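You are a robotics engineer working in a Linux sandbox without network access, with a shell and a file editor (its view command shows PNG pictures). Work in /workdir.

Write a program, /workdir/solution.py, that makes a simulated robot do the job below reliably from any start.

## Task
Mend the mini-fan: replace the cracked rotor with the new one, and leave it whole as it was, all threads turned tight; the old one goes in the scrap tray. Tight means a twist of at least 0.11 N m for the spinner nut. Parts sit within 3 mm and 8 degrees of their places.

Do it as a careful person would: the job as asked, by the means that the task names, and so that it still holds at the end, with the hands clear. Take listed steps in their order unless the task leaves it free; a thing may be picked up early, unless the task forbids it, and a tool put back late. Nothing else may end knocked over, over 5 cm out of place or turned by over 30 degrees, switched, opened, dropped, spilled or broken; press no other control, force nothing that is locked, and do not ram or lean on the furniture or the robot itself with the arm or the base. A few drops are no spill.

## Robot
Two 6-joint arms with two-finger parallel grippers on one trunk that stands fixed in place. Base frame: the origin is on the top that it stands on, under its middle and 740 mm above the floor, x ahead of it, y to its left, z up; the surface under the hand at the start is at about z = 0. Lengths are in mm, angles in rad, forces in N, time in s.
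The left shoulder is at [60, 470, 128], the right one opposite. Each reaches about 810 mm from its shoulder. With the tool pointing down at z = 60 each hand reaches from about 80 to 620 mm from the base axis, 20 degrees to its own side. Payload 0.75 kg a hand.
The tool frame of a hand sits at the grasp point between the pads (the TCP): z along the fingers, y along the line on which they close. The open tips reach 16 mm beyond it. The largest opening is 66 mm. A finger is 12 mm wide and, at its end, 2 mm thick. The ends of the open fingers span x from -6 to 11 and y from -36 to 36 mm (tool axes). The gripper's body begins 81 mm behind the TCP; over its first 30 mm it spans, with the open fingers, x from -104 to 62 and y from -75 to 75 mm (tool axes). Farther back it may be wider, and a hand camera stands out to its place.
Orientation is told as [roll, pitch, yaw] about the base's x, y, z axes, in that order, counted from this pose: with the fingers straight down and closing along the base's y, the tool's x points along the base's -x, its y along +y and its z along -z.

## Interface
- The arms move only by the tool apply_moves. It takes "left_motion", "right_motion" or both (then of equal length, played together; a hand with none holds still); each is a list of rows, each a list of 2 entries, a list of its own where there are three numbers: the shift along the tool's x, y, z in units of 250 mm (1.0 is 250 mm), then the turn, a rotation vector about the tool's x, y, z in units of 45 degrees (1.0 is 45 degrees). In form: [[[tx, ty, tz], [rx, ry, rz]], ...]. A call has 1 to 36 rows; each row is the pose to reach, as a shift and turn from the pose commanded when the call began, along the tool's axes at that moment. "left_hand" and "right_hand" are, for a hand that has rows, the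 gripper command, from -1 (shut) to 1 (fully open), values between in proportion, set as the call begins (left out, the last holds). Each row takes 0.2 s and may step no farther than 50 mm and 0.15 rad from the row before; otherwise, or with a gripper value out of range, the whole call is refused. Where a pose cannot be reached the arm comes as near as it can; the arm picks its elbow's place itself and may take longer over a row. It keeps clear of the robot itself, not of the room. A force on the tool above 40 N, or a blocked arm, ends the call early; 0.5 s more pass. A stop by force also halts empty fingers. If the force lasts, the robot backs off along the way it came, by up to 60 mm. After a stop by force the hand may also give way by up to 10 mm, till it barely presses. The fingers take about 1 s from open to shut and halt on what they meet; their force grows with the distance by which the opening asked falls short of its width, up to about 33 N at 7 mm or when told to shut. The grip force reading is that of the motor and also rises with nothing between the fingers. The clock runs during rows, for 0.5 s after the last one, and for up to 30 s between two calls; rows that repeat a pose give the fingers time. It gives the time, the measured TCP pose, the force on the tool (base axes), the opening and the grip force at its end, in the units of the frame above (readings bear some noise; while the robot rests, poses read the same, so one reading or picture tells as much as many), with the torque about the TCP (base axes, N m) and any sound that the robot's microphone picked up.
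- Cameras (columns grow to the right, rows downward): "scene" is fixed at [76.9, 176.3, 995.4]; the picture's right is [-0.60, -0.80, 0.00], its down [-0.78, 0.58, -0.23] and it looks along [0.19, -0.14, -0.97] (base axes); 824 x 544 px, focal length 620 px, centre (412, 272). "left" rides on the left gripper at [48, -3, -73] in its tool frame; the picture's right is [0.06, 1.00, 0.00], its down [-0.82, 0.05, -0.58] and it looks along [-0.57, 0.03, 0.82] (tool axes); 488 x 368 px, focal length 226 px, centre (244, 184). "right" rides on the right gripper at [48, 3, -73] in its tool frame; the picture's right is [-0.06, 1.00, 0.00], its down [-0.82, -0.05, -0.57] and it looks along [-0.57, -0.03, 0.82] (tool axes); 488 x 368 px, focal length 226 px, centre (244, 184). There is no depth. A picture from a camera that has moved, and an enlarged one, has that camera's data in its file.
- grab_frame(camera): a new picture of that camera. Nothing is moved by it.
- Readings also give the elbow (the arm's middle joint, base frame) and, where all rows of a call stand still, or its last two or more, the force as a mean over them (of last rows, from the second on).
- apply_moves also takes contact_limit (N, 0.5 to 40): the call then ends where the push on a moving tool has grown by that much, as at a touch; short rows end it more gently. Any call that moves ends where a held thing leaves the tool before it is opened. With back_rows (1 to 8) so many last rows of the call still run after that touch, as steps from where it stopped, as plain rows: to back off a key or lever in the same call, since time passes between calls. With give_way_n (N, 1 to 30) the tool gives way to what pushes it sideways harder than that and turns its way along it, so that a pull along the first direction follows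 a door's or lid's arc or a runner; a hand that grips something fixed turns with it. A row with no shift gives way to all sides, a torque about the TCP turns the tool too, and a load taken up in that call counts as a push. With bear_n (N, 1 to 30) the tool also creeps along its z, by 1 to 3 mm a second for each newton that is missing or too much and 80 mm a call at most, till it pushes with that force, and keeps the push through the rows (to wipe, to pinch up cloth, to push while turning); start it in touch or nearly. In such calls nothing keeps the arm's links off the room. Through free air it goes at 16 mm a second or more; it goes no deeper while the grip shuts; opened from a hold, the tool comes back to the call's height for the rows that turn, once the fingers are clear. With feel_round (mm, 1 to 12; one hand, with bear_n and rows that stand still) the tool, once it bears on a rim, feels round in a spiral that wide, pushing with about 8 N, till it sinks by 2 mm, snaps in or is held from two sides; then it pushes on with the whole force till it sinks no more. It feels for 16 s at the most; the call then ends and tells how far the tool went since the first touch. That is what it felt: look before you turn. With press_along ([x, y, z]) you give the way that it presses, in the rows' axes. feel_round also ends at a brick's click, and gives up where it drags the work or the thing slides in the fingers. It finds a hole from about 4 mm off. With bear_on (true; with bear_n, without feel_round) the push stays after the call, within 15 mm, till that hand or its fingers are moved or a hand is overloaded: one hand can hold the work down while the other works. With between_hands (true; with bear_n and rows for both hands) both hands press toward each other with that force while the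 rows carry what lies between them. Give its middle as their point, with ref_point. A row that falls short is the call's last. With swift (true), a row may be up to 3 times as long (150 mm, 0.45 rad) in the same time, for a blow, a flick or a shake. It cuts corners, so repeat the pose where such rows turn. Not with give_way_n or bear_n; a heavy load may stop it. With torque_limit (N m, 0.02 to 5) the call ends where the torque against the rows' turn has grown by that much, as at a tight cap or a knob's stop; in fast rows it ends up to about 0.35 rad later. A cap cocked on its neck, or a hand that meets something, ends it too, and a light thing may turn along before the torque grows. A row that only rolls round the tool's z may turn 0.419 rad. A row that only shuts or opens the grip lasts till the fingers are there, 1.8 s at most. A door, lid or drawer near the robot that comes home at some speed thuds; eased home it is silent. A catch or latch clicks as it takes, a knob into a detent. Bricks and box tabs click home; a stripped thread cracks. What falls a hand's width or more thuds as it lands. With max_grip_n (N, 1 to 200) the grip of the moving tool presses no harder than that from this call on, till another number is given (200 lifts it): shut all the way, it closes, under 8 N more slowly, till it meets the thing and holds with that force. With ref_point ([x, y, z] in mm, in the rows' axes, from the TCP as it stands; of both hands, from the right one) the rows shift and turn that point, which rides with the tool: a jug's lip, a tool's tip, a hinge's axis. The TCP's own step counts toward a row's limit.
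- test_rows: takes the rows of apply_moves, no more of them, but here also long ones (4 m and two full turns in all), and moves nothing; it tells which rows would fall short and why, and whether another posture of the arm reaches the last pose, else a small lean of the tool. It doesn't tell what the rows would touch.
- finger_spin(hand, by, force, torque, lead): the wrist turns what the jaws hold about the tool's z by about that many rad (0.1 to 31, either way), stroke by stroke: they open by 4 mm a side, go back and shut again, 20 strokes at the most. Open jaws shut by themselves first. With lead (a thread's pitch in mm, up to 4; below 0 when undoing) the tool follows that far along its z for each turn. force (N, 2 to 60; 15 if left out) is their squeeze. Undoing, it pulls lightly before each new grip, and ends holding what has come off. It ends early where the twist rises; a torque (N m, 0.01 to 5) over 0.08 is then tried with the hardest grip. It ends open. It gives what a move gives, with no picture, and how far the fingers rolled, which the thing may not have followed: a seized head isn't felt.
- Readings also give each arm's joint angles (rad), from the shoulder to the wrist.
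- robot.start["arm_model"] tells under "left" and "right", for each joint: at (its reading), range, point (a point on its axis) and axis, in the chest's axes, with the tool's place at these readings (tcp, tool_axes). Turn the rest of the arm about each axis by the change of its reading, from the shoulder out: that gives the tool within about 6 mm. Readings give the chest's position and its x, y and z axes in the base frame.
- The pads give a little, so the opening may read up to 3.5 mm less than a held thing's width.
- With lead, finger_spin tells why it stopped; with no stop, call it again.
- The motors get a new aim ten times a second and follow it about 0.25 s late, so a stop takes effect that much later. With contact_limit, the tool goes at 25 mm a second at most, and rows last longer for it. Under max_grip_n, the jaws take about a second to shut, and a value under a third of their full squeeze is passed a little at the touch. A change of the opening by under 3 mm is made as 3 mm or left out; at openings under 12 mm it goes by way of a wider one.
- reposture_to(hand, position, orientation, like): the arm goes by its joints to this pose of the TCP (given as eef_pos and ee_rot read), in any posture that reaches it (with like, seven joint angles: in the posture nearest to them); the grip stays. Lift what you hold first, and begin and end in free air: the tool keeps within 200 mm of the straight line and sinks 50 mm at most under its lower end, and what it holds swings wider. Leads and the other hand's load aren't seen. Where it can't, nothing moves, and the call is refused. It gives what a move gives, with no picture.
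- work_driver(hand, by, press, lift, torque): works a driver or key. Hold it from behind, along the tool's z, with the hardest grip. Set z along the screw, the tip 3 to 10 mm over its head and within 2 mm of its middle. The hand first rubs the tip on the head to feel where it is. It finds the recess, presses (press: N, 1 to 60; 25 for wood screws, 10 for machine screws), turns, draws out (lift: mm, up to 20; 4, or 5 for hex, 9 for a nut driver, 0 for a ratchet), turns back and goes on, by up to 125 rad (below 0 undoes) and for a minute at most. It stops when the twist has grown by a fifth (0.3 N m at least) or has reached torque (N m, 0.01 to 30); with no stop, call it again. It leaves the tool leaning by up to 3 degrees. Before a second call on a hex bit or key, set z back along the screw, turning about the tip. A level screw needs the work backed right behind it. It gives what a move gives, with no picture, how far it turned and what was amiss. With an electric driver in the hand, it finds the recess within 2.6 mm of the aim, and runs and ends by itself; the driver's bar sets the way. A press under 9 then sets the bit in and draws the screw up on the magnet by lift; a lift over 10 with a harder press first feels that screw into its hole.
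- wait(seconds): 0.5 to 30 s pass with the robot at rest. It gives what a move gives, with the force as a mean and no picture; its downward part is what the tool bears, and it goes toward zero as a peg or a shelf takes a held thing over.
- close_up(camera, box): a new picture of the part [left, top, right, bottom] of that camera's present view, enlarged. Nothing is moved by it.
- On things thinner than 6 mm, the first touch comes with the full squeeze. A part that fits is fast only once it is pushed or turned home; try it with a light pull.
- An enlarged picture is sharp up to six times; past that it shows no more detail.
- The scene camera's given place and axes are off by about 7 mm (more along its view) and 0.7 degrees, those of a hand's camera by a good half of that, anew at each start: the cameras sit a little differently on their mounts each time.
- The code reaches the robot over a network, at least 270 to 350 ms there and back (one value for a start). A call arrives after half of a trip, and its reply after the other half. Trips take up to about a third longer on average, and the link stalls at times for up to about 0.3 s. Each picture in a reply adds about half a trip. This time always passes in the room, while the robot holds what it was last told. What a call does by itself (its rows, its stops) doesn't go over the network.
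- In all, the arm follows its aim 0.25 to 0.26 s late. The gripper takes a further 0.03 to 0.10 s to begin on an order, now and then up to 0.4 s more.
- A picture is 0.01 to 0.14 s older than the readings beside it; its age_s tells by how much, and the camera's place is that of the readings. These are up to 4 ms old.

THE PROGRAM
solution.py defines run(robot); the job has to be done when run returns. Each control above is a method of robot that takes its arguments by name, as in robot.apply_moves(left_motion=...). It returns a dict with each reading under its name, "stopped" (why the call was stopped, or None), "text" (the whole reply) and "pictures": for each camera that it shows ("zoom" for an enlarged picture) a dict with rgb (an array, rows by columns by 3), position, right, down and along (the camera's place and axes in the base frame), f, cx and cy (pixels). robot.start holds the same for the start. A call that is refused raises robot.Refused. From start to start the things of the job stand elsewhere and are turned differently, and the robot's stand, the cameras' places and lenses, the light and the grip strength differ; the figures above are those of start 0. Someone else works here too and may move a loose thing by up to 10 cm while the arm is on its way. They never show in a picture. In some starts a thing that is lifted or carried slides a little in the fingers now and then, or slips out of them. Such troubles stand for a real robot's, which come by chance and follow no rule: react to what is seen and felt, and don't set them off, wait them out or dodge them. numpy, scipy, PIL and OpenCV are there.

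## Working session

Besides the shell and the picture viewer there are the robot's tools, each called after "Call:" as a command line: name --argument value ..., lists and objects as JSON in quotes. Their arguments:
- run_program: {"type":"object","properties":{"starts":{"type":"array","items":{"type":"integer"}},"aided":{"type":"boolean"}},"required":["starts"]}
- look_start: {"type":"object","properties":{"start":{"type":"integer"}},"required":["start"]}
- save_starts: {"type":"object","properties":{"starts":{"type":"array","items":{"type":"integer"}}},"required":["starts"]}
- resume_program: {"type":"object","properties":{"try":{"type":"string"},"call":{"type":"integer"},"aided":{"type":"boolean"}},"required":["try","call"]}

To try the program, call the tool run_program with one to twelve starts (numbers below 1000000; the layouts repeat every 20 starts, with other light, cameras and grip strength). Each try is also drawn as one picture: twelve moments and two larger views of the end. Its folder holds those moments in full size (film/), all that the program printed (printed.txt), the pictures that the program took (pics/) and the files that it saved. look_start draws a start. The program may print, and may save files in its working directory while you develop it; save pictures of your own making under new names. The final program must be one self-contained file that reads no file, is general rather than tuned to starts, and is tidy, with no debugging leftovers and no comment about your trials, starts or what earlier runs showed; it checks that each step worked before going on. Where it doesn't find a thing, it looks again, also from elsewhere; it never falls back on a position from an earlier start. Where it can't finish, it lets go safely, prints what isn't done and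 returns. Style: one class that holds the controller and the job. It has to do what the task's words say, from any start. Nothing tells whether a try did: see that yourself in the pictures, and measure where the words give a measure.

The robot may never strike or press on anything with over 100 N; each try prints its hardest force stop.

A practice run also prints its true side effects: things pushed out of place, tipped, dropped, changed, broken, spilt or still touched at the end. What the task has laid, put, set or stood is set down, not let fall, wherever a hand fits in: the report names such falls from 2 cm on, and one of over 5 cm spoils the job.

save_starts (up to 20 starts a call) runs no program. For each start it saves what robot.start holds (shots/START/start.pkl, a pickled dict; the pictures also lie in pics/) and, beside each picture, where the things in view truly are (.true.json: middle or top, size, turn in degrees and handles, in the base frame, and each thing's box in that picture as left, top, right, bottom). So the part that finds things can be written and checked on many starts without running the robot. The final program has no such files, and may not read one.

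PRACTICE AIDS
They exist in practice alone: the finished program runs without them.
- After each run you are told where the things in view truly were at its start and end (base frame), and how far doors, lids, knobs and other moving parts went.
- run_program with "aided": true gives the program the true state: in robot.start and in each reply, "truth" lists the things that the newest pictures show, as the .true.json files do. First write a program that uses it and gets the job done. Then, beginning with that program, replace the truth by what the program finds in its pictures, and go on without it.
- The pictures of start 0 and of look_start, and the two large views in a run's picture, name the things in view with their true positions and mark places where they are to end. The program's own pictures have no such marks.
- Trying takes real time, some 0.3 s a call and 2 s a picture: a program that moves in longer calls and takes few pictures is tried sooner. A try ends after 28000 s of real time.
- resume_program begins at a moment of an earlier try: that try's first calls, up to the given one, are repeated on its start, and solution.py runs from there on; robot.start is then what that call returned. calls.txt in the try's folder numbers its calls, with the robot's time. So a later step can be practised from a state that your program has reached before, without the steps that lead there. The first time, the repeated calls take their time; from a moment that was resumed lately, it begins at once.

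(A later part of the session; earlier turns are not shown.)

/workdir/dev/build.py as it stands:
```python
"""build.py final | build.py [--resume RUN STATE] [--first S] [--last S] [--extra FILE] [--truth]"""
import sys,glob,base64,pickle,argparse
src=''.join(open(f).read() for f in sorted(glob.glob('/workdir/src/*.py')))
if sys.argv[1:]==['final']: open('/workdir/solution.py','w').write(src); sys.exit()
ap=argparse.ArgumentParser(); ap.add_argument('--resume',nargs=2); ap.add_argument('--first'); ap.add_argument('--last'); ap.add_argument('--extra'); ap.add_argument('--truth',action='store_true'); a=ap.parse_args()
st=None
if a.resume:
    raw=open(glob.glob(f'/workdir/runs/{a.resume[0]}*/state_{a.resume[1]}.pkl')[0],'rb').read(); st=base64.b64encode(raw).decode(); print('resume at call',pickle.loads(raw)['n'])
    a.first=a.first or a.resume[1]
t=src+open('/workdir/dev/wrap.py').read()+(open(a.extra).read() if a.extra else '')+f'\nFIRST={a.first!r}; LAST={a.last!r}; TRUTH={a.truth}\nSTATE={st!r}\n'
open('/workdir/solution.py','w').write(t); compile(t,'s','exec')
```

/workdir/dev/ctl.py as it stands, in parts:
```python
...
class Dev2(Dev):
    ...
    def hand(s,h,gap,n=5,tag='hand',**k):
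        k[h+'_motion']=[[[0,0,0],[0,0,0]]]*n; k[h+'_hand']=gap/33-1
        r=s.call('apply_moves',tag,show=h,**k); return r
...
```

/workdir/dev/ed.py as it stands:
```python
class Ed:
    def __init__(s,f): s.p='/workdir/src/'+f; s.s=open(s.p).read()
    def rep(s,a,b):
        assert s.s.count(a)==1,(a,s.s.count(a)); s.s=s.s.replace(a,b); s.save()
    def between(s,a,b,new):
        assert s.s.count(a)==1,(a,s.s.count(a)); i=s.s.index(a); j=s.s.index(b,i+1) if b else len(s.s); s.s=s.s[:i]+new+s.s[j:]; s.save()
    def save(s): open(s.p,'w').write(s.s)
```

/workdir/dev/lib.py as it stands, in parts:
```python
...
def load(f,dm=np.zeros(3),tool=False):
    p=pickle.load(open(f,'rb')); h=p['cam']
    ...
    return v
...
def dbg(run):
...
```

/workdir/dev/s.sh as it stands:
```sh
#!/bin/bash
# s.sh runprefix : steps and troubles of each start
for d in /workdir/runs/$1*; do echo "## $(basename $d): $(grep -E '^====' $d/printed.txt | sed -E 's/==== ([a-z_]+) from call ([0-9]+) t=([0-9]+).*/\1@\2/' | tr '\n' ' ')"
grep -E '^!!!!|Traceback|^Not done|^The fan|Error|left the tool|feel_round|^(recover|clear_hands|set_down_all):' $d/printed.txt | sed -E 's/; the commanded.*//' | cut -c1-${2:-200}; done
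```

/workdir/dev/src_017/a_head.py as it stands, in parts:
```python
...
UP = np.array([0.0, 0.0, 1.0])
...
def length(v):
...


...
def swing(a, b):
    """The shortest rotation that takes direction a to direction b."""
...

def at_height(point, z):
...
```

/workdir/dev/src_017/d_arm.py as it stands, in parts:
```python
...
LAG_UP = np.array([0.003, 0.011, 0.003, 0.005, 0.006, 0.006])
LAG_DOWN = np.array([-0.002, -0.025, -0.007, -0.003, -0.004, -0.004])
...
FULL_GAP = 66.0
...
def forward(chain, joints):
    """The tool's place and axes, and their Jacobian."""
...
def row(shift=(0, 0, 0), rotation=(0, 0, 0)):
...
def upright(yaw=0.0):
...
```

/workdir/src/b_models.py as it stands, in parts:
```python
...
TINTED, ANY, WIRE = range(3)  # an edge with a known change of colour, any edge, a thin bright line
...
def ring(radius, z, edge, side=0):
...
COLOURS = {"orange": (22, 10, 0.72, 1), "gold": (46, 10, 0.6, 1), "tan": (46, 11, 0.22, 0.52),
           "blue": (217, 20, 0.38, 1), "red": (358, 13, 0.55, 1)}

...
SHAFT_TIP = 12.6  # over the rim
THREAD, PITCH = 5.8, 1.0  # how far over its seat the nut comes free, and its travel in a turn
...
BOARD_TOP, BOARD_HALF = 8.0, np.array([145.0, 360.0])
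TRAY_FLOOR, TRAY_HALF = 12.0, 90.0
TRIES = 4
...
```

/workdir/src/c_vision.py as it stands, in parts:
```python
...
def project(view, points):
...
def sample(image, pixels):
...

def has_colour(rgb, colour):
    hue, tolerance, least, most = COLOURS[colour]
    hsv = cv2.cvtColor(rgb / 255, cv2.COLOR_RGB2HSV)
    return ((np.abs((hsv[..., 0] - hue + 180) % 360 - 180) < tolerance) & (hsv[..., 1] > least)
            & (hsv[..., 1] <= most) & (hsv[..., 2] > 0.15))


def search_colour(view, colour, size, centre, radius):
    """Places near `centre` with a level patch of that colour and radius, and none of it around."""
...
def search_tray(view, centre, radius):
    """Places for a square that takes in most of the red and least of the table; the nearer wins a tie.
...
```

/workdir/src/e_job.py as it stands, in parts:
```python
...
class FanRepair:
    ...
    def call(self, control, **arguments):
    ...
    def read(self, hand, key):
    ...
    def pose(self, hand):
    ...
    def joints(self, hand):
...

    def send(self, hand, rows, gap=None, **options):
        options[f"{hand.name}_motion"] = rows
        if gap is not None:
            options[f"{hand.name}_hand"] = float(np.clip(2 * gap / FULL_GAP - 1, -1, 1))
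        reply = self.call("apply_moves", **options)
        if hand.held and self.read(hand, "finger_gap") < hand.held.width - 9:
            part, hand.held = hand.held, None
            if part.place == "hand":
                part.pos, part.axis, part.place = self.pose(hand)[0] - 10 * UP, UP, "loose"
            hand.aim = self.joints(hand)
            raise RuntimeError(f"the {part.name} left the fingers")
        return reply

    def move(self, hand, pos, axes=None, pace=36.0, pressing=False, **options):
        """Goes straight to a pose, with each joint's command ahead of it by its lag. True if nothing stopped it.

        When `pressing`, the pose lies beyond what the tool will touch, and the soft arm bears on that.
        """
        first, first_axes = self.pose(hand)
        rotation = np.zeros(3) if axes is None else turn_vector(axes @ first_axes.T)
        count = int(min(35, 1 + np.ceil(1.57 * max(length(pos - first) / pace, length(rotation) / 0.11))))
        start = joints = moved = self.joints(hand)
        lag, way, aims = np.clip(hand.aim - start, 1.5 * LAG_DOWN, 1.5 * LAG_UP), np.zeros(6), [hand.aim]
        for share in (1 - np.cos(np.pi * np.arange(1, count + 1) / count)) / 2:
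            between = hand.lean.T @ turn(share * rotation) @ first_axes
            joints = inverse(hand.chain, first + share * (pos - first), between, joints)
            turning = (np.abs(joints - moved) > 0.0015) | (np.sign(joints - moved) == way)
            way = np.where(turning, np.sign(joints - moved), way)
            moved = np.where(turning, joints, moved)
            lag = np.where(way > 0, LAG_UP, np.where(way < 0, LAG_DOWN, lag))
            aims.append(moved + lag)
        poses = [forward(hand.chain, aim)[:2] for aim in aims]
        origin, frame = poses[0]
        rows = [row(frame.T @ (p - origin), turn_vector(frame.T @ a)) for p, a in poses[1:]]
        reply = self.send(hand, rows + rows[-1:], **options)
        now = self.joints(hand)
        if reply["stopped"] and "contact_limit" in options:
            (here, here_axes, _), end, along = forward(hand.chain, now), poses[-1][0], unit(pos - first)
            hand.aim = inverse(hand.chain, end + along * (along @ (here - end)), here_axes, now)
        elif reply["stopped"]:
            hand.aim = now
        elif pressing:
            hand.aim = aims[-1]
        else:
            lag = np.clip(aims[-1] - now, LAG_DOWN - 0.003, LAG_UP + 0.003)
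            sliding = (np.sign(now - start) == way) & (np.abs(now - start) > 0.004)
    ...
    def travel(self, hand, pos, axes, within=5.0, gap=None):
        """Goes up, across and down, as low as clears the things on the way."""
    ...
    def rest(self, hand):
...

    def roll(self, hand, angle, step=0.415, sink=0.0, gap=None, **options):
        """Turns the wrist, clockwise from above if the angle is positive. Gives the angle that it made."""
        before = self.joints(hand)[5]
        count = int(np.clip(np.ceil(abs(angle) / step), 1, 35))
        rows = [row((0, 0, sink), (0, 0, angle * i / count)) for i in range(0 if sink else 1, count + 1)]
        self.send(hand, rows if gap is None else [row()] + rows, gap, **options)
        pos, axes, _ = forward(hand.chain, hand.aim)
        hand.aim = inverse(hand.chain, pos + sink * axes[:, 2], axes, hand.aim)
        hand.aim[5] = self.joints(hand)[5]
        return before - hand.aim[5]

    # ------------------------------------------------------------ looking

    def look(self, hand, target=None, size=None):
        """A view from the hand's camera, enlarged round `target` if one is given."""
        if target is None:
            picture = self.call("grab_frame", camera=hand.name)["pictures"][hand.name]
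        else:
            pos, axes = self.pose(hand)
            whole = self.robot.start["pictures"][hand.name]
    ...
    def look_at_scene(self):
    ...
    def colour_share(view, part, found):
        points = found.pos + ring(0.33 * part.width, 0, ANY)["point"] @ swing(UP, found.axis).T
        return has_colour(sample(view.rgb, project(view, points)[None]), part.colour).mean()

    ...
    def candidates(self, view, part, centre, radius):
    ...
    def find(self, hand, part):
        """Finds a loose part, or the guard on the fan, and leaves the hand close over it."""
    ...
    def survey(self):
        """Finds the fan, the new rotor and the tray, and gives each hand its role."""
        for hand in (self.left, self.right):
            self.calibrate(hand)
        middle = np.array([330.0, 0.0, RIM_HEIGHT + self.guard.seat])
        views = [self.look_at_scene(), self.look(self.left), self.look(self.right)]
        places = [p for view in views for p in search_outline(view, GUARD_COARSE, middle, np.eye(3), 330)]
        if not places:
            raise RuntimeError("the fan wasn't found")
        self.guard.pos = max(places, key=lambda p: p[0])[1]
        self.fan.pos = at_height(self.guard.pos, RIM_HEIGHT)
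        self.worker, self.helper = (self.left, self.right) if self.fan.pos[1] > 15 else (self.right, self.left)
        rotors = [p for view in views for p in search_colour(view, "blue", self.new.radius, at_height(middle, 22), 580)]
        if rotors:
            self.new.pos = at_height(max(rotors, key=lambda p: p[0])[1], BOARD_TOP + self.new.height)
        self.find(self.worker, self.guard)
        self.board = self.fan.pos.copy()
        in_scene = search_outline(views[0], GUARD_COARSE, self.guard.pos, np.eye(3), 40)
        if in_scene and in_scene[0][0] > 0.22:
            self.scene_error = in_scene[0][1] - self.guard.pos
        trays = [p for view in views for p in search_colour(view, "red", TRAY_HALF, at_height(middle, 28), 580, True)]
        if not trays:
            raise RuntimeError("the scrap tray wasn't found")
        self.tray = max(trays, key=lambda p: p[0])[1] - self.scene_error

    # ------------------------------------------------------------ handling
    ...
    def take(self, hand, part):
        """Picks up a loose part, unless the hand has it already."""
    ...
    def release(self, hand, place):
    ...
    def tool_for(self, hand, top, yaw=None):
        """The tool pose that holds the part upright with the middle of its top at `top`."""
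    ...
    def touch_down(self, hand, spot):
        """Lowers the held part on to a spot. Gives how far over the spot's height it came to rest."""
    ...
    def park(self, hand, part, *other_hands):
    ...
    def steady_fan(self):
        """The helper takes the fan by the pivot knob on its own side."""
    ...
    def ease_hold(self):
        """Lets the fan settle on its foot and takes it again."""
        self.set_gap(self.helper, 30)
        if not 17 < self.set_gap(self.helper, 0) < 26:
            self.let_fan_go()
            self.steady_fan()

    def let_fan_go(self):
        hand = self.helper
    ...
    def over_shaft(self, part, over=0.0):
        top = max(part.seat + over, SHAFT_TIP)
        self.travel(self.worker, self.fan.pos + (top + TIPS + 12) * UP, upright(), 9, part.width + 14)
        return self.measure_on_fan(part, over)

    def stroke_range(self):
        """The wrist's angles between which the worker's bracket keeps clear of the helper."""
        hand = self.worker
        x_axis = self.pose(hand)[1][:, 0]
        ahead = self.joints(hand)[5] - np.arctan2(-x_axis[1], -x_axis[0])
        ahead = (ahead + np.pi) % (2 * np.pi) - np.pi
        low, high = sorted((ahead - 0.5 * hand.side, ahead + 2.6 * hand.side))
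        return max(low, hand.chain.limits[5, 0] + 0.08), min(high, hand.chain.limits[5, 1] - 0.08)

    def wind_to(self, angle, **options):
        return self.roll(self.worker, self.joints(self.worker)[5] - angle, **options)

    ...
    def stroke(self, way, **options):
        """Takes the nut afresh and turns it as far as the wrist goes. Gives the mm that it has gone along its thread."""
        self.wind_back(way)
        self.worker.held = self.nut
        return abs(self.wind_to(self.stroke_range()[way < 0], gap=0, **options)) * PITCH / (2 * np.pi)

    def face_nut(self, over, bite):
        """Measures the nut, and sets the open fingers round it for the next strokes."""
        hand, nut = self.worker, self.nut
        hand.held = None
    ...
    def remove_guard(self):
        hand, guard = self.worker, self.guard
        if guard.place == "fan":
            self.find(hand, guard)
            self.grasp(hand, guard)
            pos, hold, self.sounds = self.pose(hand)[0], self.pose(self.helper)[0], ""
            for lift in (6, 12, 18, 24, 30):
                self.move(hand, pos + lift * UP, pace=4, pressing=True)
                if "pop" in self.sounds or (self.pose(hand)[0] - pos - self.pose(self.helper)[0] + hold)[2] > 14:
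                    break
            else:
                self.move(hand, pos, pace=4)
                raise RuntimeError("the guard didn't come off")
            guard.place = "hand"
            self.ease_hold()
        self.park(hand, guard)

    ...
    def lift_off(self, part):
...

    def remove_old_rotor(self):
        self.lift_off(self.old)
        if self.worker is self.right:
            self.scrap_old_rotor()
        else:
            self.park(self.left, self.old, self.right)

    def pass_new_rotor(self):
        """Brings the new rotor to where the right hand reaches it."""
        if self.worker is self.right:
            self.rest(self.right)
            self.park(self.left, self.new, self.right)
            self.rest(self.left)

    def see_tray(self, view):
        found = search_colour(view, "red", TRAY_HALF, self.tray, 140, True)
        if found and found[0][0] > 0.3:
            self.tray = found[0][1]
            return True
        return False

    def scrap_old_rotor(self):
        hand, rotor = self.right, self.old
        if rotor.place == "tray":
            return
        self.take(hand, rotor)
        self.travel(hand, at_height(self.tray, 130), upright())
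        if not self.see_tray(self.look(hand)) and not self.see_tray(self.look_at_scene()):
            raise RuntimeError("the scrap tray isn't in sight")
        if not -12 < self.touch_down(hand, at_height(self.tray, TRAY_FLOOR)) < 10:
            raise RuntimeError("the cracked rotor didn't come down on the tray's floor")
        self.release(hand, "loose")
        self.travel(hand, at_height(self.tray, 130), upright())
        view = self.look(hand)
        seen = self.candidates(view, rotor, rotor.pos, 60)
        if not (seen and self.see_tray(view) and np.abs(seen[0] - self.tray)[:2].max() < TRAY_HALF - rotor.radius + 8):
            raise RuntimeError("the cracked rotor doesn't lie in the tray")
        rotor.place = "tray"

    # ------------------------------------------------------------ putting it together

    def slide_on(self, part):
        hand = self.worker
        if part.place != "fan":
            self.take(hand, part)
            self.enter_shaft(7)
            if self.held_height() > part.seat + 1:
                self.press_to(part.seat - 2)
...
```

```bash
cd /workdir && cat > /tmp/ed1.py <<'E'
exec(open('/workdir/dev/ed.py').read())
e=Ed('b_models.py')
e.rep('"red": (358, 13, 0.55, 1)','"red": (1, 9, 0.42, 1)')
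e=Ed('e_job.py')
# wrist
e.rep('''    def send(self, hand, rows''','''    def wrist(self, hand):
        """The last joint's angle, counted anticlockwise from above on both arms."""
        return hand.side * self.joints(hand)[5]

    def send(self, hand, rows''')
e.rep("        before = self.joints(hand)[5]\n","        before = self.wrist(hand)\n")
e.between('    def roll(self','    # ------------------------------------------------------------ looking','''    def roll(self, hand, angle, step=0.415, gap=None, **options):
        """Turns the wrist, clockwise from above if the angle is positive. Gives the angle that it made."""
        before = self.wrist(hand)
        count = int(np.clip(np.ceil(abs(angle) / step), 1, 35))
        rows = [row(rotation=(0, 0, angle * i / count)) for i in range(1 if gap is None else 0, count + 1)]
        self.send(hand, rows, gap, **options)
        hand.aim = np.r_[hand.aim[:5], self.joints(hand)[5]]
        return before - self.wrist(hand)

''')
e.rep("ahead = self.joints(hand)[5] - np.arctan2","ahead = self.wrist(hand) - np.arctan2")
e.rep("        return max(low, hand.chain.limits[5, 0] + 0.08), min(high, hand.chain.limits[5, 1] - 0.08)\n",
"        limit = np.abs(hand.chain.limits[5]).min() - 0.08\n        return max(low, -limit), min(high, limit)\n")
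e.rep("self.roll(self.worker, self.joints(self.worker)[5] - angle, **options)","self.roll(self.worker, self.wrist(self.worker) - angle, **options)")
# move
e.rep("count = int(min(35, 1 + np.ceil","count = int(min(33, 1 + np.ceil")
e.rep("lag, way, aims = np.clip(hand.aim - start, 1.5 * LAG_DOWN, 1.5 * LAG_UP), np.zeros(6), [hand.aim]",
      "lag, way, aims = np.clip(hand.aim - start, LAG_DOWN - 0.003, LAG_UP + 0.003), np.zeros(6), []")
e.rep("            lag = np.where(way > 0, LAG_UP, np.where(way < 0, LAG_DOWN, lag))\n",
      "            lag = np.where(way > 0, np.maximum(lag, LAG_UP), np.where(way < 0, np.minimum(lag, LAG_DOWN), lag))\n")
e.rep("        poses = [forward(hand.chain, aim)[:2] for aim in aims]\n",
      "        aims[:1] = np.linspace(hand.aim, aims[0], 2 + min(2, int(np.abs(aims[0] - hand.aim).max() / 0.06)))\n        poses = [forward(hand.chain, aim)[:2] for aim in aims]\n")
e.rep('''        if reply["stopped"] and "contact_limit" in options:
''','''        if "row's line" in (reply["stopped"] or ""):
''')
e.save()
E
python3 /tmp/ed1.py; grep -n "sink" src/*.py; python3 - <<'E'
import pickle
D=pickle.load(open('/workdir/runs/030_start18/dbg.pkl','rb'))
for n,c,k,r in D['log']:
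    if r.get('stopped') and 'torque' in r['stopped']:
        for m,c2,k2,r2 in D['log']:
            if n-1<=m<=n+2 and 'left_eef_pos' in r2: print(m,r2['left_eef_pos'],r2['right_eef_pos'],r2['right_ft_force'],r2.get('stopped'))
E
```

```text
254 [356.0, 143.0, 112.8] [345.3, 51.3, 71.4] [-0.3, 0.1, -0.4] None
255 [356.2, 143.1, 112.5] [345.3, 51.3, 71.4] [1.5, 0.8, -0.3] stopped in row 24 (left hand): the torque grew by the amount asked; the commanded pose is now the measured one
256 [356.5, 143.3, 112.4] [345.3, 51.2, 71.4] [0.3, 0.2, 1.5] None
257 [356.2, 143.0, 112.5] [345.3, 51.2, 71.4] [0.3, 0.4, 0.1] None
```

```bash
cd /workdir && cat > /tmp/ed2.py <<'E'
exec(open('/workdir/dev/ed.py').read())
e=Ed('e_job.py')
e.between('''        reply = self.call("apply_moves", **options)
''','    def move(self','''        reply = self.call("apply_moves", **options)
        if "measured one" in (reply["stopped"] or ""):
            self.left.aim, self.right.aim = self.joints(self.left), self.joints(self.right)
        if hand.held and self.read(hand, "finger_gap") < hand.held.width - 9:
            part, hand.held = hand.held, None
            if part.place == "hand":
                part.pos, part.axis, part.place = self.pose(hand)[0] - 10 * UP, UP, "loose"
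            raise RuntimeError(f"the {part.name} left the fingers")
        if self.fan.steadied and self.read(self.helper, "finger_gap") < 12:
            self.fan.steadied = False
            raise RuntimeError("the pivot knob left the fingers")
        return reply

''')
e.rep('''        self.worker.held = self.nut
        return abs(self.wind_to(self.stroke_range()[way < 0], gap=0, **options)) * PITCH / (2 * np.pi)
''','''        self.worker.held = self.nut
        angle = way * self.wind_to(self.stroke_range()[way < 0], gap=0, **options)
        if angle < 1 and not self.readings["stopped"]:
            raise RuntimeError("the wrist doesn't turn")
        return angle * PITCH / (2 * np.pi)
''')
e.rep('''        top = max(part.seat + over, SHAFT_TIP)
''','''        self.steady_fan()
        top = max(part.seat + over, SHAFT_TIP)
''')
e.rep('''        hand = self.worker
        self.travel(hand, *self.tool_for(hand, self.fan.pos + (entry + 12) * UP, 0.0))
''','''        hand = self.worker
        self.steady_fan()
        self.travel(hand, *self.tool_for(hand, self.fan.pos + (entry + 12) * UP, 0.0))
''')
e.rep('''        if guard.place == "fan":
            self.find(hand, guard)
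''','''        if guard.place == "fan":
            self.steady_fan()
            self.find(hand, guard)
''')
e.rep('''        trays = [p for view in views for p in search_colour(view, "red", TRAY_HALF, at_height(middle, 28), 580, True)]
        if not trays:
            raise RuntimeError("the scrap tray wasn't found")
        self.tray = max(trays, key=lambda p: p[0])[1] - self.scene_error
''','''        self.spot_tray([self.look_at_scene(), views[2]])

    def spot_tray(self, views):
        trays = [p for view in views for p in search_tray(view, np.array([330.0, 0.0, TRAY_RIM]), 580)]
        if not trays or max(score for score, _ in trays) < 0.15:
            raise RuntimeError("the scrap tray wasn't found")
        self.tray = max(trays, key=lambda p: p[0])[1]

    def find_tray(self):
        """Measures the tray from close over it with the empty right hand. Gives the view that shows it."""
        for _ in range(4):
            self.travel(self.right, at_height(self.tray - [40, 0, 0], 110), upright(), 9, FULL_GAP)
            view, before = self.look(self.right), self.tray
            found = search_tray(view, before, 150)
            if found and found[0][0] > 0.2:
                self.tray = found[0][1]
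                if length(self.tray - before) < 25:
                    return view
            else:
                self.rest(self.right)
                self.spot_tray([self.look_at_scene(), self.look(self.right)])
        raise RuntimeError("the scrap tray wasn't found")
''')
e.between('    def remove_old_rotor','    def pass_new_rotor','''    def remove_old_rotor(self):
        if self.worker is self.left:
            self.lift_off(self.old)
            self.park(self.left, self.old, self.right)
        else:
            if self.old.place == "fan":
                self.find_tray()
            self.lift_off(self.old)
            self.scrap_old_rotor()

''')
e.between('    def see_tray','    # ------------------------------------------------------------ putting','''    def scrap_old_rotor(self):
        hand, rotor = self.right, self.old
        if rotor.place == "tray":
            return
        if hand.held is not rotor:
            self.find_tray()
            self.take(hand, rotor)
        if not -12 < self.touch_down(hand, at_height(self.tray, TRAY_FLOOR)) < 10:
            self.park(hand, rotor)
            raise RuntimeError("the cracked rotor didn't come down on the tray's floor")
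        self.release(hand, "loose")
        seen = self.candidates(self.find_tray(), rotor, rotor.pos, 60)
        if not seen or np.abs(seen[0] - self.tray)[:2].max() > TRAY_HALF - rotor.radius + 15:
            raise RuntimeError("the cracked rotor doesn't lie in the tray")
        rotor.place = "tray"

''')
e=Ed('b_models.py')
e.rep("TRAY_FLOOR, TRAY_HALF = 12.0, 90.0","TRAY_FLOOR, TRAY_RIM, TRAY_HALF = 12.0, 36.0, 90.0")
E
python3 /tmp/ed2.py; cat > /tmp/sat.py <<'E'
exec(open('/workdir/dev/lib.py').read())
import collections
S=collections.defaultdict(list)
for d in sorted(glob.glob('/workdir/runs/0[23]*')):
    if not os.path.exists(d+'/dbg.pkl'): continue
    D=dbg(d)
    for f in D.fits:
        if f['name'] in('NUT','COLLAR','HUB') and f['score']>.6 and f['n'] in D.views:
            w={'NUT':30,'COLLAR':26,'HUB':38}[f['name']]; v=D.views[f['n']]
            p=f['pos']+ring(.33*w,0,ANY)['point']@swing(UP,f['axis']).T
            hsv=cv2.cvtColor(sample(v.rgb,project(v,p)[None])/255,cv2.COLOR_RGB2HSV)[0]
            m=np.median(hsv,0); S[f['name']+('b' if m[0]>150 else '')].append(np.r_[m,int(d.split('start')[-1])])
for k,v in S.items():
    v=np.array(v); print(k,len(v)); print(np.percentile(v,[0,2,10,50,90,98,100],axis=0).T[:3])
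E
python3 /tmp/sat.py
```

```text
NUT 57
[[21.95 22.18 22.44 24.61 25.74 26.07 26.1 ]
 [ 0.73  0.74  0.76  0.78  0.79  0.8   0.8 ]
 [ 0.5   0.56  0.62  0.78  0.91  0.94  0.96]]
HUB 13
[[45.96 46.06 46.37 48.55 52.17 53.05 53.27]
 [ 0.22  0.22  0.23  0.27  0.29  0.31  0.31]
 [ 0.4   0.44  0.56  0.68  0.82  0.85  0.86]]
COLLAR 13
[[43.19 43.3  43.66 44.08 44.78 45.75 46.04]
 [ 0.7   0.7   0.72  0.73  0.74  0.75  0.75]
 [ 0.59  0.61  0.69  0.77  0.91  0.96  0.97]]
HUBb 15
[[215.39 215.49 215.78 217.13 220.27 220.65 220.77]
 [  0.37   0.38   0.4    0.55   0.6    0.63   0.64]
 [  0.45   0.47   0.55   0.63   0.7    0.72   0.73]]
```

```bash
cd /workdir && cat > /tmp/ed3.py <<'E'
exec(open('/workdir/dev/ed.py').read())
e=Ed('c_vision.py')
e.rep('''def has_colour(rgb, colour):
    hue, tolerance, least, most = COLOURS[colour]
''','''def has_colour(rgb, colour, slack=1.0):
    hue, tolerance, least, most = COLOURS[colour] * np.array([1, slack, 1 / slack, slack])
''')
e=Ed('e_job.py')
e.rep("project(view, points)[None]), part.colour).mean()","project(view, points)[None]), part.colour, 1.6).mean()")
E
python3 /tmp/ed3.py; python3 dev/build.py --truth
```

```text
(no output)
```

Call:
run_program --starts '[4,16,7,12]' --aided true

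```text
start 4: the program ran to its end; ended at 628 s after 326 calls; force stops 0; side effects: none; picture: runs/031_start4/film.png
truly, at the start (base frame, mm): new rotor middle [400.0, 211.0, 20.0], turned -84.0 degrees; brass collar middle [355.0, -10.0, 92.0], turned -90.0 degrees; spinner nut middle [355.0, -10.0, 104.0], turned -90.0 degrees; fan guard middle [355.0, -10.0, 110.0], turned -90.0 degrees; cracked rotor middle [358.0, -10.0, 76.0], turned -90.0 degrees; scrap tray top [355.0, -275.0, 12.0], turned -90.0 degrees; mini-fan middle [355.0, -10.0, 57.0], turned -90.0 degrees; scrap tray middle [355.0, -275.0, 22.0], turned -90.0 degrees; brown project board middle [355.0, -20.0, 11.0], turned -90.0 degrees; leaflet middle [615.0, -20.0, 133.0], turned -90.0 degrees
truly, at the end (base frame, mm): new rotor middle [354.0, -4.0, 76.0], turned -83.0 degrees; brass collar middle [351.0, -5.0, 92.0], turned -95.0 degrees; spinner nut middle [351.0, -5.0, 104.0], turned -128.0 degrees; fan guard middle [351.0, -5.0, 110.0], turned -92.0 degrees; cracked rotor middle [361.0, -280.0, 24.0], turned -95.0 degrees; scrap tray top [357.0, -281.0, 12.0], turned -89.0 degrees; scrap tray middle [357.0, -281.0, 22.0], turned -89.0 degrees; teal t-shirt middle [358.0, 573.0, 44.0], its own corners (two of the hem, then the upper outer ends) [[350.0, 667.0, 4.0], [377.0, 563.0, 2.0], [229.0, 654.0, 12.0], [417.0, 642.0, 1.0]], the middle of its top edge [326.0, 463.0, 4.0], 12% lying open; mini-fan middle [351.0, -5.0, 57.0], turned -95.0 degrees; brown project board middle [356.0, -21.0, 11.0], turned -90.0 degrees
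<release p=[349.9  -4.2 166.4] e=[-0.6  0.   1.8] q6=1.01 F=[-4.  -7.5 -2.3] Mz=-0.01 gap=52.4   
     truth new[354,-5,76]y-83t0 collar[351,-5,92]y-95t0 nut[351,-5,104]y-128t0 guard[351,-6,111]y-93t0 cra[361,-280,24]y-95t0 mini-fan[351,-5,57]y-95t0
     fit#310 GUARD s=0.88/422 pos=[349.5  -3.3 131.7] d=[ 0.6  0.3 -0.4] ax=[ 0.1 -0. ] tool=[ 0.5  0.8 35.2] lean=[0.3 0.4]
311 r move<reach<fit_guard p=[352.   -2.9 150. ] e=[ 0.9  0.4 -2.7] q6=1.01 F=[5.9 8.4 2. ] Mz=0.0 gap=0.0   
312 r move<fit_guard p=[351.   -2.9 147.9] e=[-0.1  0.4  2.2] q6=1.00 F=[5.8 7.5 1.9] Mz=0.0 gap=0.0   
313 r fit_guard p=[350.7  -2.4 147.3] q6=1.00 F=[ 2.1 -1.1 16.2] Mz=0.01 gap=0.0 {'bear_n': 22}  
314 r fit_guard p=[350.7  -2.8 146.3] q6=1.00 F=[-5.1 -9.6 25.9] Mz=0.08 gap=0.0 {'bear_n': 26}  {'heard': 'snap'}
315 r fit_guard p=[350.8  -2.8 146.6] q6=1.00 F=[ -5.2 -10.7   2.8] Mz=0.04 gap=0.0 {'bear_n': 1}  
316 r move<reach<fit_guard p=[349.5  -2.  157.3] e=[ -1.3   0.8 -11.3] q6=1.00 F=[-4.8 -6.9 -2.6] Mz=0.0 gap=0.0   
317 r move<reach<fit_guard p=[350.   -1.8 166.6] e=[-0.8  1.  -2. ] q6=1.00 F=[-4.9 -6.5 -3.1] Mz=0.02 gap=0.0   
318 r set_gap<fit_guard p=[351.   -2.1 165.9] q6=1.00 F=[1.2 2.8 2.3] Mz=-0.05 gap=53.9   
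     truth new[354,-4,76]y-83t0 collar[351,-5,92]y-95t0 nut[351,-5,104]y-128t0 guard[351,-5,110]y-92t0 cra[361,-280,24]y-95t0 mini-fan[351,-5,57]y-95t0
     fit#319 GUARD s=0.88/424 pos=[349.6  -2.4 130.5] d=[ 0.   0.9 -1.3] ax=[ 0.2 -0.1] tool=[ 1.6 -1.4 35.6] lean=[-0.7  1.2]
==== clear_hands from call 319 t=607.5
320 r move<reach<travel p=[ 129.8 -291.9  203.7] e=[-0.2 -1.9  3.7] q6=1.18 F=[2.2 2.9 1.3] Mz=0.02 gap=53.9   
321 l set_gap<let_fan_go<clear_hands p=[369.4  90.3  85.7] q6=-2.07 F=[-1.   1.3 -0.3] Mz=0.09 gap=44.3   
322 l move<reach<let_fan_go p=[369.9 139.7 120.3] e=[ 0.3 -1.3  2.4] q6=-2.00 F=[ 3.1 -2.7 -1.6] Mz=0.09 gap=44.3   
323 l move<reach<let_fan_go p=[367.6 201.9 214.5] e=[-1.8  1.6 -1.2] q6=-1.74 F=[ 0.4 -0.5 -2.7] Mz=0.07 gap=44.3   
324 l move<reach<travel p=[129.4 289.4 199. ] e=[-0.6 -0.6 -1. ] q6=1.22 F=[-0.2  2.  -1.9] Mz=-0.02 gap=44.3   
==== scrap_old_rotor from call 324 t=624.9
==== clear_hands from call 324 t=624.9
325 l move<reach<travel p=[130.  290.9 199.3] e=[ 0.   0.9 -0.7] q6=1.19 F=[-1.4  0.9 -2. ] Mz=-0.01 gap=44.3   
326 r move<reach<travel p=[ 129.7 -290.1  197.8] e=[-0.3 -0.1 -2.2] q6=1.19 F=[-1.2 -1.9 -1.4] Mz=0.02 gap=53.9   
The fan is mended, and the cracked rotor lies in the scrap tray.
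calls 326 t 627.8

start 16: the program ran to its end; ended at 573 s after 312 calls; force stops 0; side effects: none; picture: runs/031_start16/film.png
truly, at the start (base frame, mm): new rotor middle [363.0, 233.0, 20.0], turned 60.0 degrees; brass collar middle [355.0, -60.0, 92.0], turned -90.0 degrees; spinner nut middle [355.0, -60.0, 104.0], turned -90.0 degrees; fan guard middle [355.0, -60.0, 110.0], turned -90.0 degrees; cracked rotor middle [358.0, -60.0, 76.0], turned -90.0 degrees; scrap tray top [355.0, -325.0, 12.0], turned -90.0 degrees; mini-fan middle [355.0, -60.0, 57.0], turned -90.0 degrees; brown project board middle [355.0, -70.0, 11.0], turned -90.0 degrees; scrap tray middle [355.0, -325.0, 22.0], turned -90.0 degrees; leaflet middle [622.0, -76.0, 133.0], turned -90.0 degrees
truly, at the end (base frame, mm): new rotor middle [349.0, -60.0, 76.0], turned 62.0 degrees; brass collar middle [352.0, -61.0, 92.0], turned -91.0 degrees; spinner nut middle [352.0, -61.0, 104.0], turned 142.0 degrees; fan guard middle [352.0, -61.0, 110.0], turned -91.0 degrees; cracked rotor middle [361.0, -335.0, 24.0], turned -91.0 degrees; scrap tray top [358.0, -331.0, 12.0], turned -89.0 degrees; scrap tray middle [358.0, -331.0, 22.0], turned -89.0 degrees; mini-fan middle [352.0, -61.0, 57.0], turned -94.0 degrees; teal t-shirt middle [358.0, 523.0, 44.0], its own corners (two of the hem, then the upper outer ends) [[350.0, 617.0, 4.0], [377.0, 513.0, 2.0], [229.0, 604.0, 12.0], [417.0, 592.0, 1.0]], the middle of its top edge [326.0, 413.0, 4.0], 12% lying open; brown project board middle [356.0, -71.0, 11.0], turned -90.0 degrees
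2] Mz=0.0 gap=38.4   
295 r move<press_to<fit_guard p=[352.2 -57.7 138.5] e=[0.4 0.4 1.7] q6=0.95 F=[1.5 1.9 5. ] Mz=0.0 gap=38.4   
296 r move<release<fit_guard p=[351.7 -57.6 137.5] e=[-0.5  0.1 -1. ] q6=0.95 F=[-1.3 -2.6  1.2] Mz=0.0 gap=52.4   
297 r move<reach<release p=[351.  -57.9 167. ] e=[-0.7 -0.5  0. ] q6=0.95 F=[-0.1 -0.6 -1.8] Mz=0.02 gap=52.4   
     truth new[349,-60,76]y62t0 nut[352,-62,104]y142t0 guard[352,-62,111]y-91t0 cra[361,-335,24]y-91t0 mini-fan[352,-62,57]y-94t0
     fit#298 GUARD s=0.89/422 pos=[350.7 -58.  133.7] d=[ 0.2 -0.6  0.1] ax=[ 0.2 -0.1] tool=[ 0.4 -0.5 33.5] lean=[-0.2 -0.3]
299 r move<reach<fit_guard p=[353.3 -57.7 154.7] e=[ 1.   0.4 -0. ] q6=0.95 F=[2.8 5.5 1.8] Mz=0.0 gap=0.0   
300 r move<fit_guard p=[352.7 -57.6 150.8] e=[0.5 0.5 3.1] q6=0.94 F=[-1.2 -2.7  1.5] Mz=-0.04 gap=0.0   
301 r fit_guard p=[353.1 -56.9 148.7] q6=0.94 F=[-1.8 -3.1 23.1] Mz=0.03 gap=0.0 {'bear_n': 22}  {'heard': 'snap'}
302 r fit_guard p=[353.3 -56.9 149. ] q6=0.94 F=[-1.3 -2.2  6. ] Mz=0.03 gap=0.0 {'bear_n': 1}  
303 r move<reach<fit_guard p=[352.4 -58.6 165.8] e=[-0.9 -1.7 -5.2] q6=0.94 F=[-3.7 -4.2 -2.3] Mz=0.02 gap=0.0   
304 r set_gap<fit_guard p=[353.8 -57.5 165.6] q6=0.94 F=[1.7 1.4 2.1] Mz=0.01 gap=53.6   
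     truth new[349,-60,76]y62t0 nut[352,-61,104]y142t0 guard[352,-61,110]y-91t0 cra[361,-335,24]y-91t0 mini-fan[352,-61,57]y-94t0
     fit#305 GUARD s=0.89/422 pos=[350.7 -57.2 132.5] d=[-0.   0.8 -1.3] ax=[ 0.2 -0. ] tool=[ 2.6 -0.1 32.8] lean=[ 0.2 -0. ]
==== clear_hands from call 305 t=553.5
306 r move<reach<travel p=[ 130.1 -289.4  199.5] e=[ 0.1  0.6 -0.5] q6=1.21 F=[1.3 2.1 0.6] Mz=0.02 gap=53.6   
307 l set_gap<let_fan_go<clear_hands p=[363.4  31.5  84.1] q6=-2.04 F=[-1.3 -0.3  0.1] Mz=0.0 gap=44.3   
308 l move<reach<let_fan_go p=[363.4  82.  117.7] e=[ 0.2 -0.3  1.8] q6=-2.00 F=[ 4.  -2.  -1.7] Mz=0.12 gap=44.3   
309 l move<reach<let_fan_go p=[361.3 142.1 212.7] e=[-2.1  0.6 -1.4] q6=-1.71 F=[-0.5 -0.7 -3.3] Mz=0.13 gap=44.3   
310 l move<reach<travel p=[130.1 291.  203.1] e=[0.1 1.  3.1] q6=1.21 F=[ 1.6 -3.9  0.9] Mz=0.01 gap=44.3   
==== scrap_old_rotor from call 310 t=570.3
==== clear_hands from call 310 t=570.3
311 l move<reach<travel p=[130.  290.  198.3] e=[ 0.   0.  -1.7] q6=1.20 F=[-1.   2.  -0.7] Mz=0.03 gap=44.3   
312 r move<reach<travel p=[ 129.4 -291.1  195.5] e=[-0.6 -1.1 -4.5] q6=1.19 F=[-0.7 -2.2 -2.2] Mz=0.01 gap=53.6   
The fan is mended, and the cracked rotor lies in the scrap tray.
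calls 312 t 573.1

start 7: the program ran to its end; ended at 584 s after 323 calls; force stops 0; side effects: none; picture: runs/031_start7/film.png
truly, at the start (base frame, mm): new rotor middle [320.0, 323.0, 20.0], turned 103.0 degrees; brass collar middle [355.0, 140.0, 92.0], turned -90.0 degrees; spinner nut middle [355.0, 140.0, 104.0], turned -90.0 degrees; fan guard middle [355.0, 140.0, 110.0], turned -90.0 degrees; cracked rotor middle [358.0, 140.0, 76.0], turned -90.0 degrees; scrap tray top [355.0, -125.0, 12.0], turned -90.0 degrees; mini-fan middle [355.0, 140.0, 57.0], turned -90.0 degrees; brown project board middle [355.0, 130.0, 11.0], turned -90.0 degrees; leaflet middle [615.0, 130.0, 133.0], turned -90.0 degrees; scrap tray middle [355.0, -125.0, 22.0], turned -90.0 degrees; teal t-shirt middle [358.0, 723.0, 44.0], its own corners (two of the hem, then the upper outer ends) [[350.0, 817.0, 4.0], [377.0, 713.0, 2.0], [229.0, 804.0, 12.0], [417.0, 792.0, 1.0]], the middle of its top edge [326.0, 613.0, 4.0], 12% lying open
truly, at the end (base frame, mm): new rotor middle [351.0, 138.0, 76.0], turned 109.0 degrees; brass collar middle [354.0, 139.0, 92.0], turned -90.0 degrees; spinner nut middle [355.0, 139.0, 104.0], turned 133.0 degrees; fan guard middle [355.0, 139.0, 110.0], turned -91.0 degrees; cracked rotor middle [351.0, -123.0, 24.0], turned -93.0 degrees; scrap tray top [355.0, -123.0, 12.0], turned -90.0 degrees; mini-fan middle [355.0, 139.0, 57.0], turned -90.0 degrees; brown project board middle [355.0, 132.0, 11.0], turned -90.0 degrees; scrap tray middle [355.0, -123.0, 22.0], turned -90.0 degrees
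  24.6] d=[ 1.3  0.7 -0.4] ax=[1.8 0.7] tool=[-0.8 -0.1 27.6] lean=[0.6 1.1]
307 r move<straddle<grasp p=[132.  -35.7  30.3] e=[ 2.3  0.2 -2.8] q6=1.37 F=[0.5 0.3 1.9] Mz=0.05 gap=54.1   
308 r move<straddle<grasp p=[129.6 -37.7  31.5] e=[-0.1 -1.8 -1.6] q6=1.39 F=[-0.2 -0.6 -3.1] Mz=-0.01 gap=54.0   
309 r move<straddle<grasp p=[128.  -35.7  32.5] e=[-1.7  0.2 -0.6] q6=1.38 F=[ 0.7 -0.8 -1.6] Mz=-0.01 gap=54.0   
310 r move<straddle<grasp p=[129.  -32.8  36. ] e=[-0.7  3.1  2.9] q6=1.38 F=[ 0.   3.8 -1.4] Mz=0.0 gap=54.0   
311 r set_gap<shut_on<grasp p=[129.1 -33.   36.3] q6=1.38 F=[0.2 3.  0. ] Mz=-0.02 gap=36.8   
312 r move<reach<travel p=[130.1 -34.6  87.5] e=[ 1.  -1.6 -3. ] q6=1.38 F=[ 0.1 -0.7 -2.7] Mz=0.0 gap=36.8   
313 r move<reach<travel p=[ 345.4 -125.5   90.6] e=[-3.4  0.7  0.1] q6=0.85 F=[-3.9 -4.1 -1.2] Mz=-0.01 gap=36.8   
314 r move<reach<travel p=[ 350.6 -125.7   79.3] e=[1.8 0.5 1.6] q6=0.86 F=[0.9 1.1 1. ] Mz=-0.02 gap=36.8   
     truth new[351,138,76]y109t0 collar[354,139,92]y-90t0 nut[355,139,104]y133t0 guard[355,139,110]y-91t0 cra[353,-122,55]y-93t2 mini-fan[355,139,57]y-90t0
     fit#315 HUB s=0.83/150 pos=[ 349.5 -125.3   67.1] d=[-0.3  0.1 -0.5] ax=[-0.  -0.9] tool=[ 1.   0.2 11.7] lean=[0.3 0.5]
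316 r move<touch_down<scrap_old_rotor p=[ 350.1 -126.1   68.2] e=[1.  0.1 0. ] q6=0.87 F=[1.7 0.6 1.5] Mz=0.0 gap=36.8 {'contact_limit': 8}  
317 r move<touch_down<scrap_old_rotor p=[ 349.3 -126.1   48.1] e=[ 0.2  0.1 15.9] q6=0.87 F=[-0.6 -1.2  2. ] Mz=0.0 gap=36.8 {'contact_limit': 4} stopped in row 11 (right hand): the force on the tool changed by as much as was asked; the commanded pose now  
318 r move<release<scrap_old_rotor p=[ 346.9 -128.    48.5] e=[-2.4 -1.9  0.4] q6=0.87 F=[-1.9 -2.6 -0.8] Mz=-0.04 gap=49.8   
319 r move<reach<release p=[ 347.6 -126.    76.7] e=[0.4 1.9 0.7] q6=0.87 F=[-0.3 -0.3 -2.5] Mz=0.02 gap=49.8   
320 r move<reach<travel p=[ 310.  -127.2  113.9] e=[ 2.  -1.2  3.9] q6=0.94 F=[3.7 4.  0. ] Mz=-0.01 gap=65.8   
     truth new[351,138,76]y109t0 collar[354,139,92]y-90t0 nut[355,139,104]y133t0 guard[355,139,110]y-91t0 cra[351,-123,24]y-93t0 mini-fan[355,139,57]y-90t0
==== clear_hands from call 321 t=578.2
322 l move<reach<travel p=[130.4 289.6 196.7] e=[ 0.4 -0.4 -3.3] q6=1.23 F=[-0.5  2.2 -1.3] Mz=0.03 gap=54.3   
323 r move<reach<travel p=[ 126.8 -292.1  203. ] e=[-3.2 -2.1  3. ] q6=1.21 F=[1.8 2.5 1. ] Mz=0.03 gap=65.8   
The fan is mended, and the cracked rotor lies in the scrap tray.
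calls 323 t 583.8

start 12: the program ran to its end; ended at 613 s after 325 calls; force stops 0; side effects: none; picture: runs/031_start12/film.png
truly, at the start (base frame, mm): new rotor middle [378.0, 257.0, 20.0], turned -104.0 degrees; brass collar middle [355.0, 40.0, 92.0], turned -90.0 degrees; spinner nut middle [355.0, 40.0, 104.0], turned -90.0 degrees; fan guard middle [355.0, 40.0, 110.0], turned -90.0 degrees; cracked rotor middle [358.0, 40.0, 76.0], turned -90.0 degrees; scrap tray top [355.0, -225.0, 12.0], turned -90.0 degrees; mini-fan middle [355.0, 40.0, 57.0], turned -90.0 degrees; brown project board middle [355.0, 30.0, 11.0], turned -90.0 degrees; scrap tray middle [355.0, -225.0, 22.0], turned -90.0 degrees; leaflet middle [620.0, 29.0, 133.0], turned -89.0 degrees
truly, at the end (base frame, mm): new rotor middle [364.0, 36.0, 76.0], turned -105.0 degrees; fan guard middle [360.0, 37.0, 110.0], turned -86.0 degrees; cracked rotor middle [357.0, -220.0, 24.0], turned -83.0 degrees; scrap tray top [356.0, -223.0, 12.0], turned -90.0 degrees; scrap tray middle [356.0, -223.0, 22.0], turned -90.0 degrees; mini-fan middle [360.0, 37.0, 57.0], turned -92.0 degrees; brown project board middle [356.0, 32.0, 11.0], turned -90.0 degrees; teal t-shirt middle [358.0, 623.0, 44.0], its own corners (two of the hem, then the upper outer ends) [[350.0, 717.0, 4.0], [377.0, 613.0, 2.0], [229.0, 704.0, 12.0], [417.0, 692.0, 1.0]], the middle of its top edge [326.0, 513.0, 4.0], 12% lying open
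.8 66.1] lean=[-3.  -1.8]
     fit#309 HUB s=0.34/72 pos=[ 49.1 -88.   20.9] d=[ 0.7  0.9 -3.6] ax=[1.5 5.1] tool=[35.3 23.6 73.1] lean=[-1.8  5.6]
310 r move<reach<travel p=[  87.6 -113.    49.4] e=[ 1.   0.6 -2.4] q6=1.43 F=[-0.1 -0.1  1. ] Mz=-0.01 gap=54.0   
     truth new[364,36,76]y-105t0 guard[360,37,110]y-86t0 cra[96,-118,12]y-85t0 mini-fan[360,37,57]y-92t0
     fit#311 HUB s=0.78/166 pos=[  85.7 -113.4   27.4] d=[ 1.7 -0.7 -0.5] ax=[ 1.4 -2.2] tool=[ 1.  -1.  21.9] lean=[1.1 0. ]
312 r move<straddle<grasp p=[  86.9 -114.5   35.1] e=[-0.5 -0.8 -0.8] q6=1.46 F=[-0.1  0.6  1.7] Mz=0.02 gap=54.0   
313 r set_gap<shut_on<grasp p=[  87.  -114.5   34.8] q6=1.46 F=[-0.2  0.1 10.2] Mz=-0.01 gap=35.8   
314 r move<reach<travel p=[  88.2 -115.9   92. ] e=[ 1.2 -1.4  1.5] q6=1.46 F=[-0.7 -0.9 -3. ] Mz=-0.04 gap=35.8   
315 r move<reach<travel p=[ 351.  -215.    86.7] e=[-2.1  1.  -3.8] q6=0.70 F=[-3.4 -2.  -1. ] Mz=-0.01 gap=35.8   
316 r move<reach<travel p=[ 355.7 -215.1   73. ] e=[ 2.6  0.9 -0.4] q6=0.72 F=[0.8 0.4 1.4] Mz=0.03 gap=35.8   
     truth new[364,36,76]y-105t0 guard[360,37,110]y-86t0 cra[360,-219,53]y-84t2 mini-fan[360,37,57]y-92t0
     fit#317 HUB s=0.74/125 pos=[ 354.8 -215.5   65.1] d=[ 0.1 -0.4 -0.5] ax=[-0.4 -0. ] tool=[ 0.9 -0.2  7.7] lean=[-0.1 -0.1]
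318 r move<touch_down<scrap_old_rotor p=[ 353.2 -215.5   62.9] e=[ 0.2  0.1 -1. ] q6=0.72 F=[1.  0.5 2.2] Mz=-0.02 gap=35.8 {'contact_limit': 8}  
319 r move<touch_down<scrap_old_rotor p=[ 353.4 -215.8   44.3] e=[ 0.4 -0.2 16.4] q6=0.71 F=[0.7 0.3 3. ] Mz=0.01 gap=35.6 {'contact_limit': 4} stopped in row 10 (right hand): the force on the tool changed by as much as was asked; the commanded pose now  
320 r move<release<scrap_old_rotor p=[ 352.8 -216.1   44.3] e=[-0.6 -0.3  0. ] q6=0.72 F=[0.6 0.  0.3] Mz=-0.02 gap=49.6   
321 r move<reach<release p=[ 352.8 -216.    72.4] e=[-0.1 -0.   0.6] q6=0.71 F=[ 0.   0.4 -2.3] Mz=0.0 gap=49.6   
322 r move<reach<travel p=[ 311.4 -214.3  113.7] e=[-0.6  1.7  3.7] q6=0.80 F=[ 3.8  2.7 -0.3] Mz=0.0 gap=65.6   
     truth new[364,36,76]y-105t0 guard[360,37,110]y-86t0 cra[357,-220,24]y-83t0 mini-fan[360,37,57]y-92t0
==== clear_hands from call 323 t=607.0
324 l move<reach<travel p=[130.  290.  195.8] e=[ 0.   0.  -4.2] q6=1.20 F=[-2.   2.1 -2.5] Mz=-0.01 gap=53.6   
325 r move<reach<travel p=[ 129.9 -292.2  201.6] e=[-0.1 -2.2  1.6] q6=1.20 F=[1.8 2.3 1.6] Mz=0.01 gap=65.6   
The fan is mended, and the cracked rotor lies in the scrap tray.
calls 325 t 612.4
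```

```bash
cd /workdir && dev/s.sh 031; grep -h "straddle" runs/031*/printed.txt | sed -E 's/ q6.*//' | awk '{print}' | python3 -c "
import sys,re,numpy as np
seq=[];last=-9
for l in sys.stdin:
    n=int(l.split()[0]); e=np.array(re.search(r'e=\[(.*?)\]',l).group(1).split(),float)
    if n!=last+1: seq.append([])
    seq[-1].append(np.linalg.norm(e).round(1)); last=n
print(' | '.join(' '.join(map(str,s)) for s in seq))"; echo; grep -h "straddle" runs/030_start{1,18}/printed.txt | python3 -c "
import sys,re,numpy as np
seq=[];last=-9
for l in sys.stdin:
    n=int(l.split()[0]); e=np.array(re.search(r'e=\[(.*?)\]',l).group(1).split(),float)
    if n!=last+1: seq.append([])
    seq[-1].append(np.linalg.norm(e).round(1)); last=n
print(' | '.join(' '.join(map(str,s)) for s in seq))"
```

```text
## 031_start12: survey@0 pass_new_rotor@13 steady_fan@13 remove_guard@24 remove_nut@42 remove_collar@107 remove_old_rotor@122 fit_new_rotor@139 fit_collar@162 fit_nut@182 tighten_nut@245 fit_guard@263 clear_hands@294 scrap_old_rotor@299 clear_hands@323 
157 l enter_shaft<slide_on<fit_new_rotor p=[359.9  39.7  94.9] q6=0.97 F=[-1.5  2.8  4.9] Mz=0.0 gap=36.4 {'bear_n': 8, 'feel_round': 4} stopped in row 2 (left hand): it sank and bears again, or is he
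The fan is mended, and the cracked rotor lies in the scrap tray.
## 031_start16: survey@0 pass_new_rotor@14 steady_fan@33 remove_guard@40 remove_nut@60 remove_collar@123 remove_old_rotor@140 fit_new_rotor@160 fit_collar@180 fit_nut@205 tighten_nut@262 fit_guard@280 clear_hands@305 scrap_old_rotor@310 clear_hands@310 
The fan is mended, and the cracked rotor lies in the scrap tray.
## 031_start4: survey@0 pass_new_rotor@13 steady_fan@31 remove_guard@46 remove_nut@69 remove_collar@135 remove_old_rotor@149 fit_new_rotor@171 fit_collar@190 fit_nut@211 tighten_nut@272 fit_guard@292 clear_hands@319 scrap_old_rotor@324 clear_hands@324 
226 r enter_shaft<fit_nut p=[351.   -3.4 119.2] q6=0.99 F=[ 7.5 15.  12.4] Mz=-0.01 gap=29.4 {'bear_n': 8, 'feel_round': 4}  {'the right tool went since the first touch': [-0.9, -0.8, -1.6]}
The fan is mended, and the cracked rotor lies in the scrap tray.
## 031_start7: survey@0 pass_new_rotor@14 steady_fan@14 remove_guard@22 remove_nut@39 remove_collar@102 remove_old_rotor@117 fit_new_rotor@133 fit_collar@158 fit_nut@178 tighten_nut@239 fit_guard@270 clear_hands@295 scrap_old_rotor@300 clear_hands@321 
The fan is mended, and the cracked rotor lies in the scrap tray.
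2.6 0.9 | 6.7 1.0 | 3.1 1.6 | 2.7 1.3 | 2.9 2.7 2.6 0.6 | 1.1 | 1.4 | 1.3 | 3.9 1.3 | 3.4 2.2 2.3 0.8 | 1.1 | 1.9 1.4 | 1.2 | 1.2 | 2.2 1.5 | 2.7 1.6 | 2.6 1.5 | 1.8 1.7 2.5 2.6 | 1.7 | 1.6 | 2.6 2.1 0.7 | 1.0 | 1.2 | 0.4 | 1.6 | 0.9 | 1.3 | 2.9 2.9 1.5 | 9.5 2.9 1.2 | 4.0 0.8 | 1.6 | 2.2 3.4 4.6 1.9 | 1.6 | 2.6 1.3 | 0.9 | 4.3 1.5 | 1.6 | 0.6 | 1.2 | 1.0 | 2.3 1.8 0.6 | 1.4 | 3.3 1.6 | 4.9 3.3 1.7 | 1.9 2.6 2.3 2.9 | 1.6 | 2.1 2.7 2.7 3.3 | 2.7 1.2 | 1.2 | 1.0 | 1.1 | 3.6 2.4 1.8 4.3

0.9 | 4.3 1.5 | 3.1 2.7 2.4 1.9 | 3.3 2.5 2.2 3.4 | 4.2 1.4 | 2.0 2.1 1.9 1.1 | 1.5 | 1.8 3.7 1.6 | 1.1 | 7.5 4.2 1.3 | 2.1 2.0 1.8 1.7 | 1.1 | 1.0 | 1.3 | 1.4 | 2.2 1.8 1.5 | 2.1 2.1 1.7 | 0.8 | 3.9 2.9 1.5 | 1.9 2.1 0.8 | 3.1 2.2 1.9 1.8 | 1.5 | 1.1 | 2.3 1.7 | 1.1 | 0.7 | 1.6 | 1.7 1.6
```

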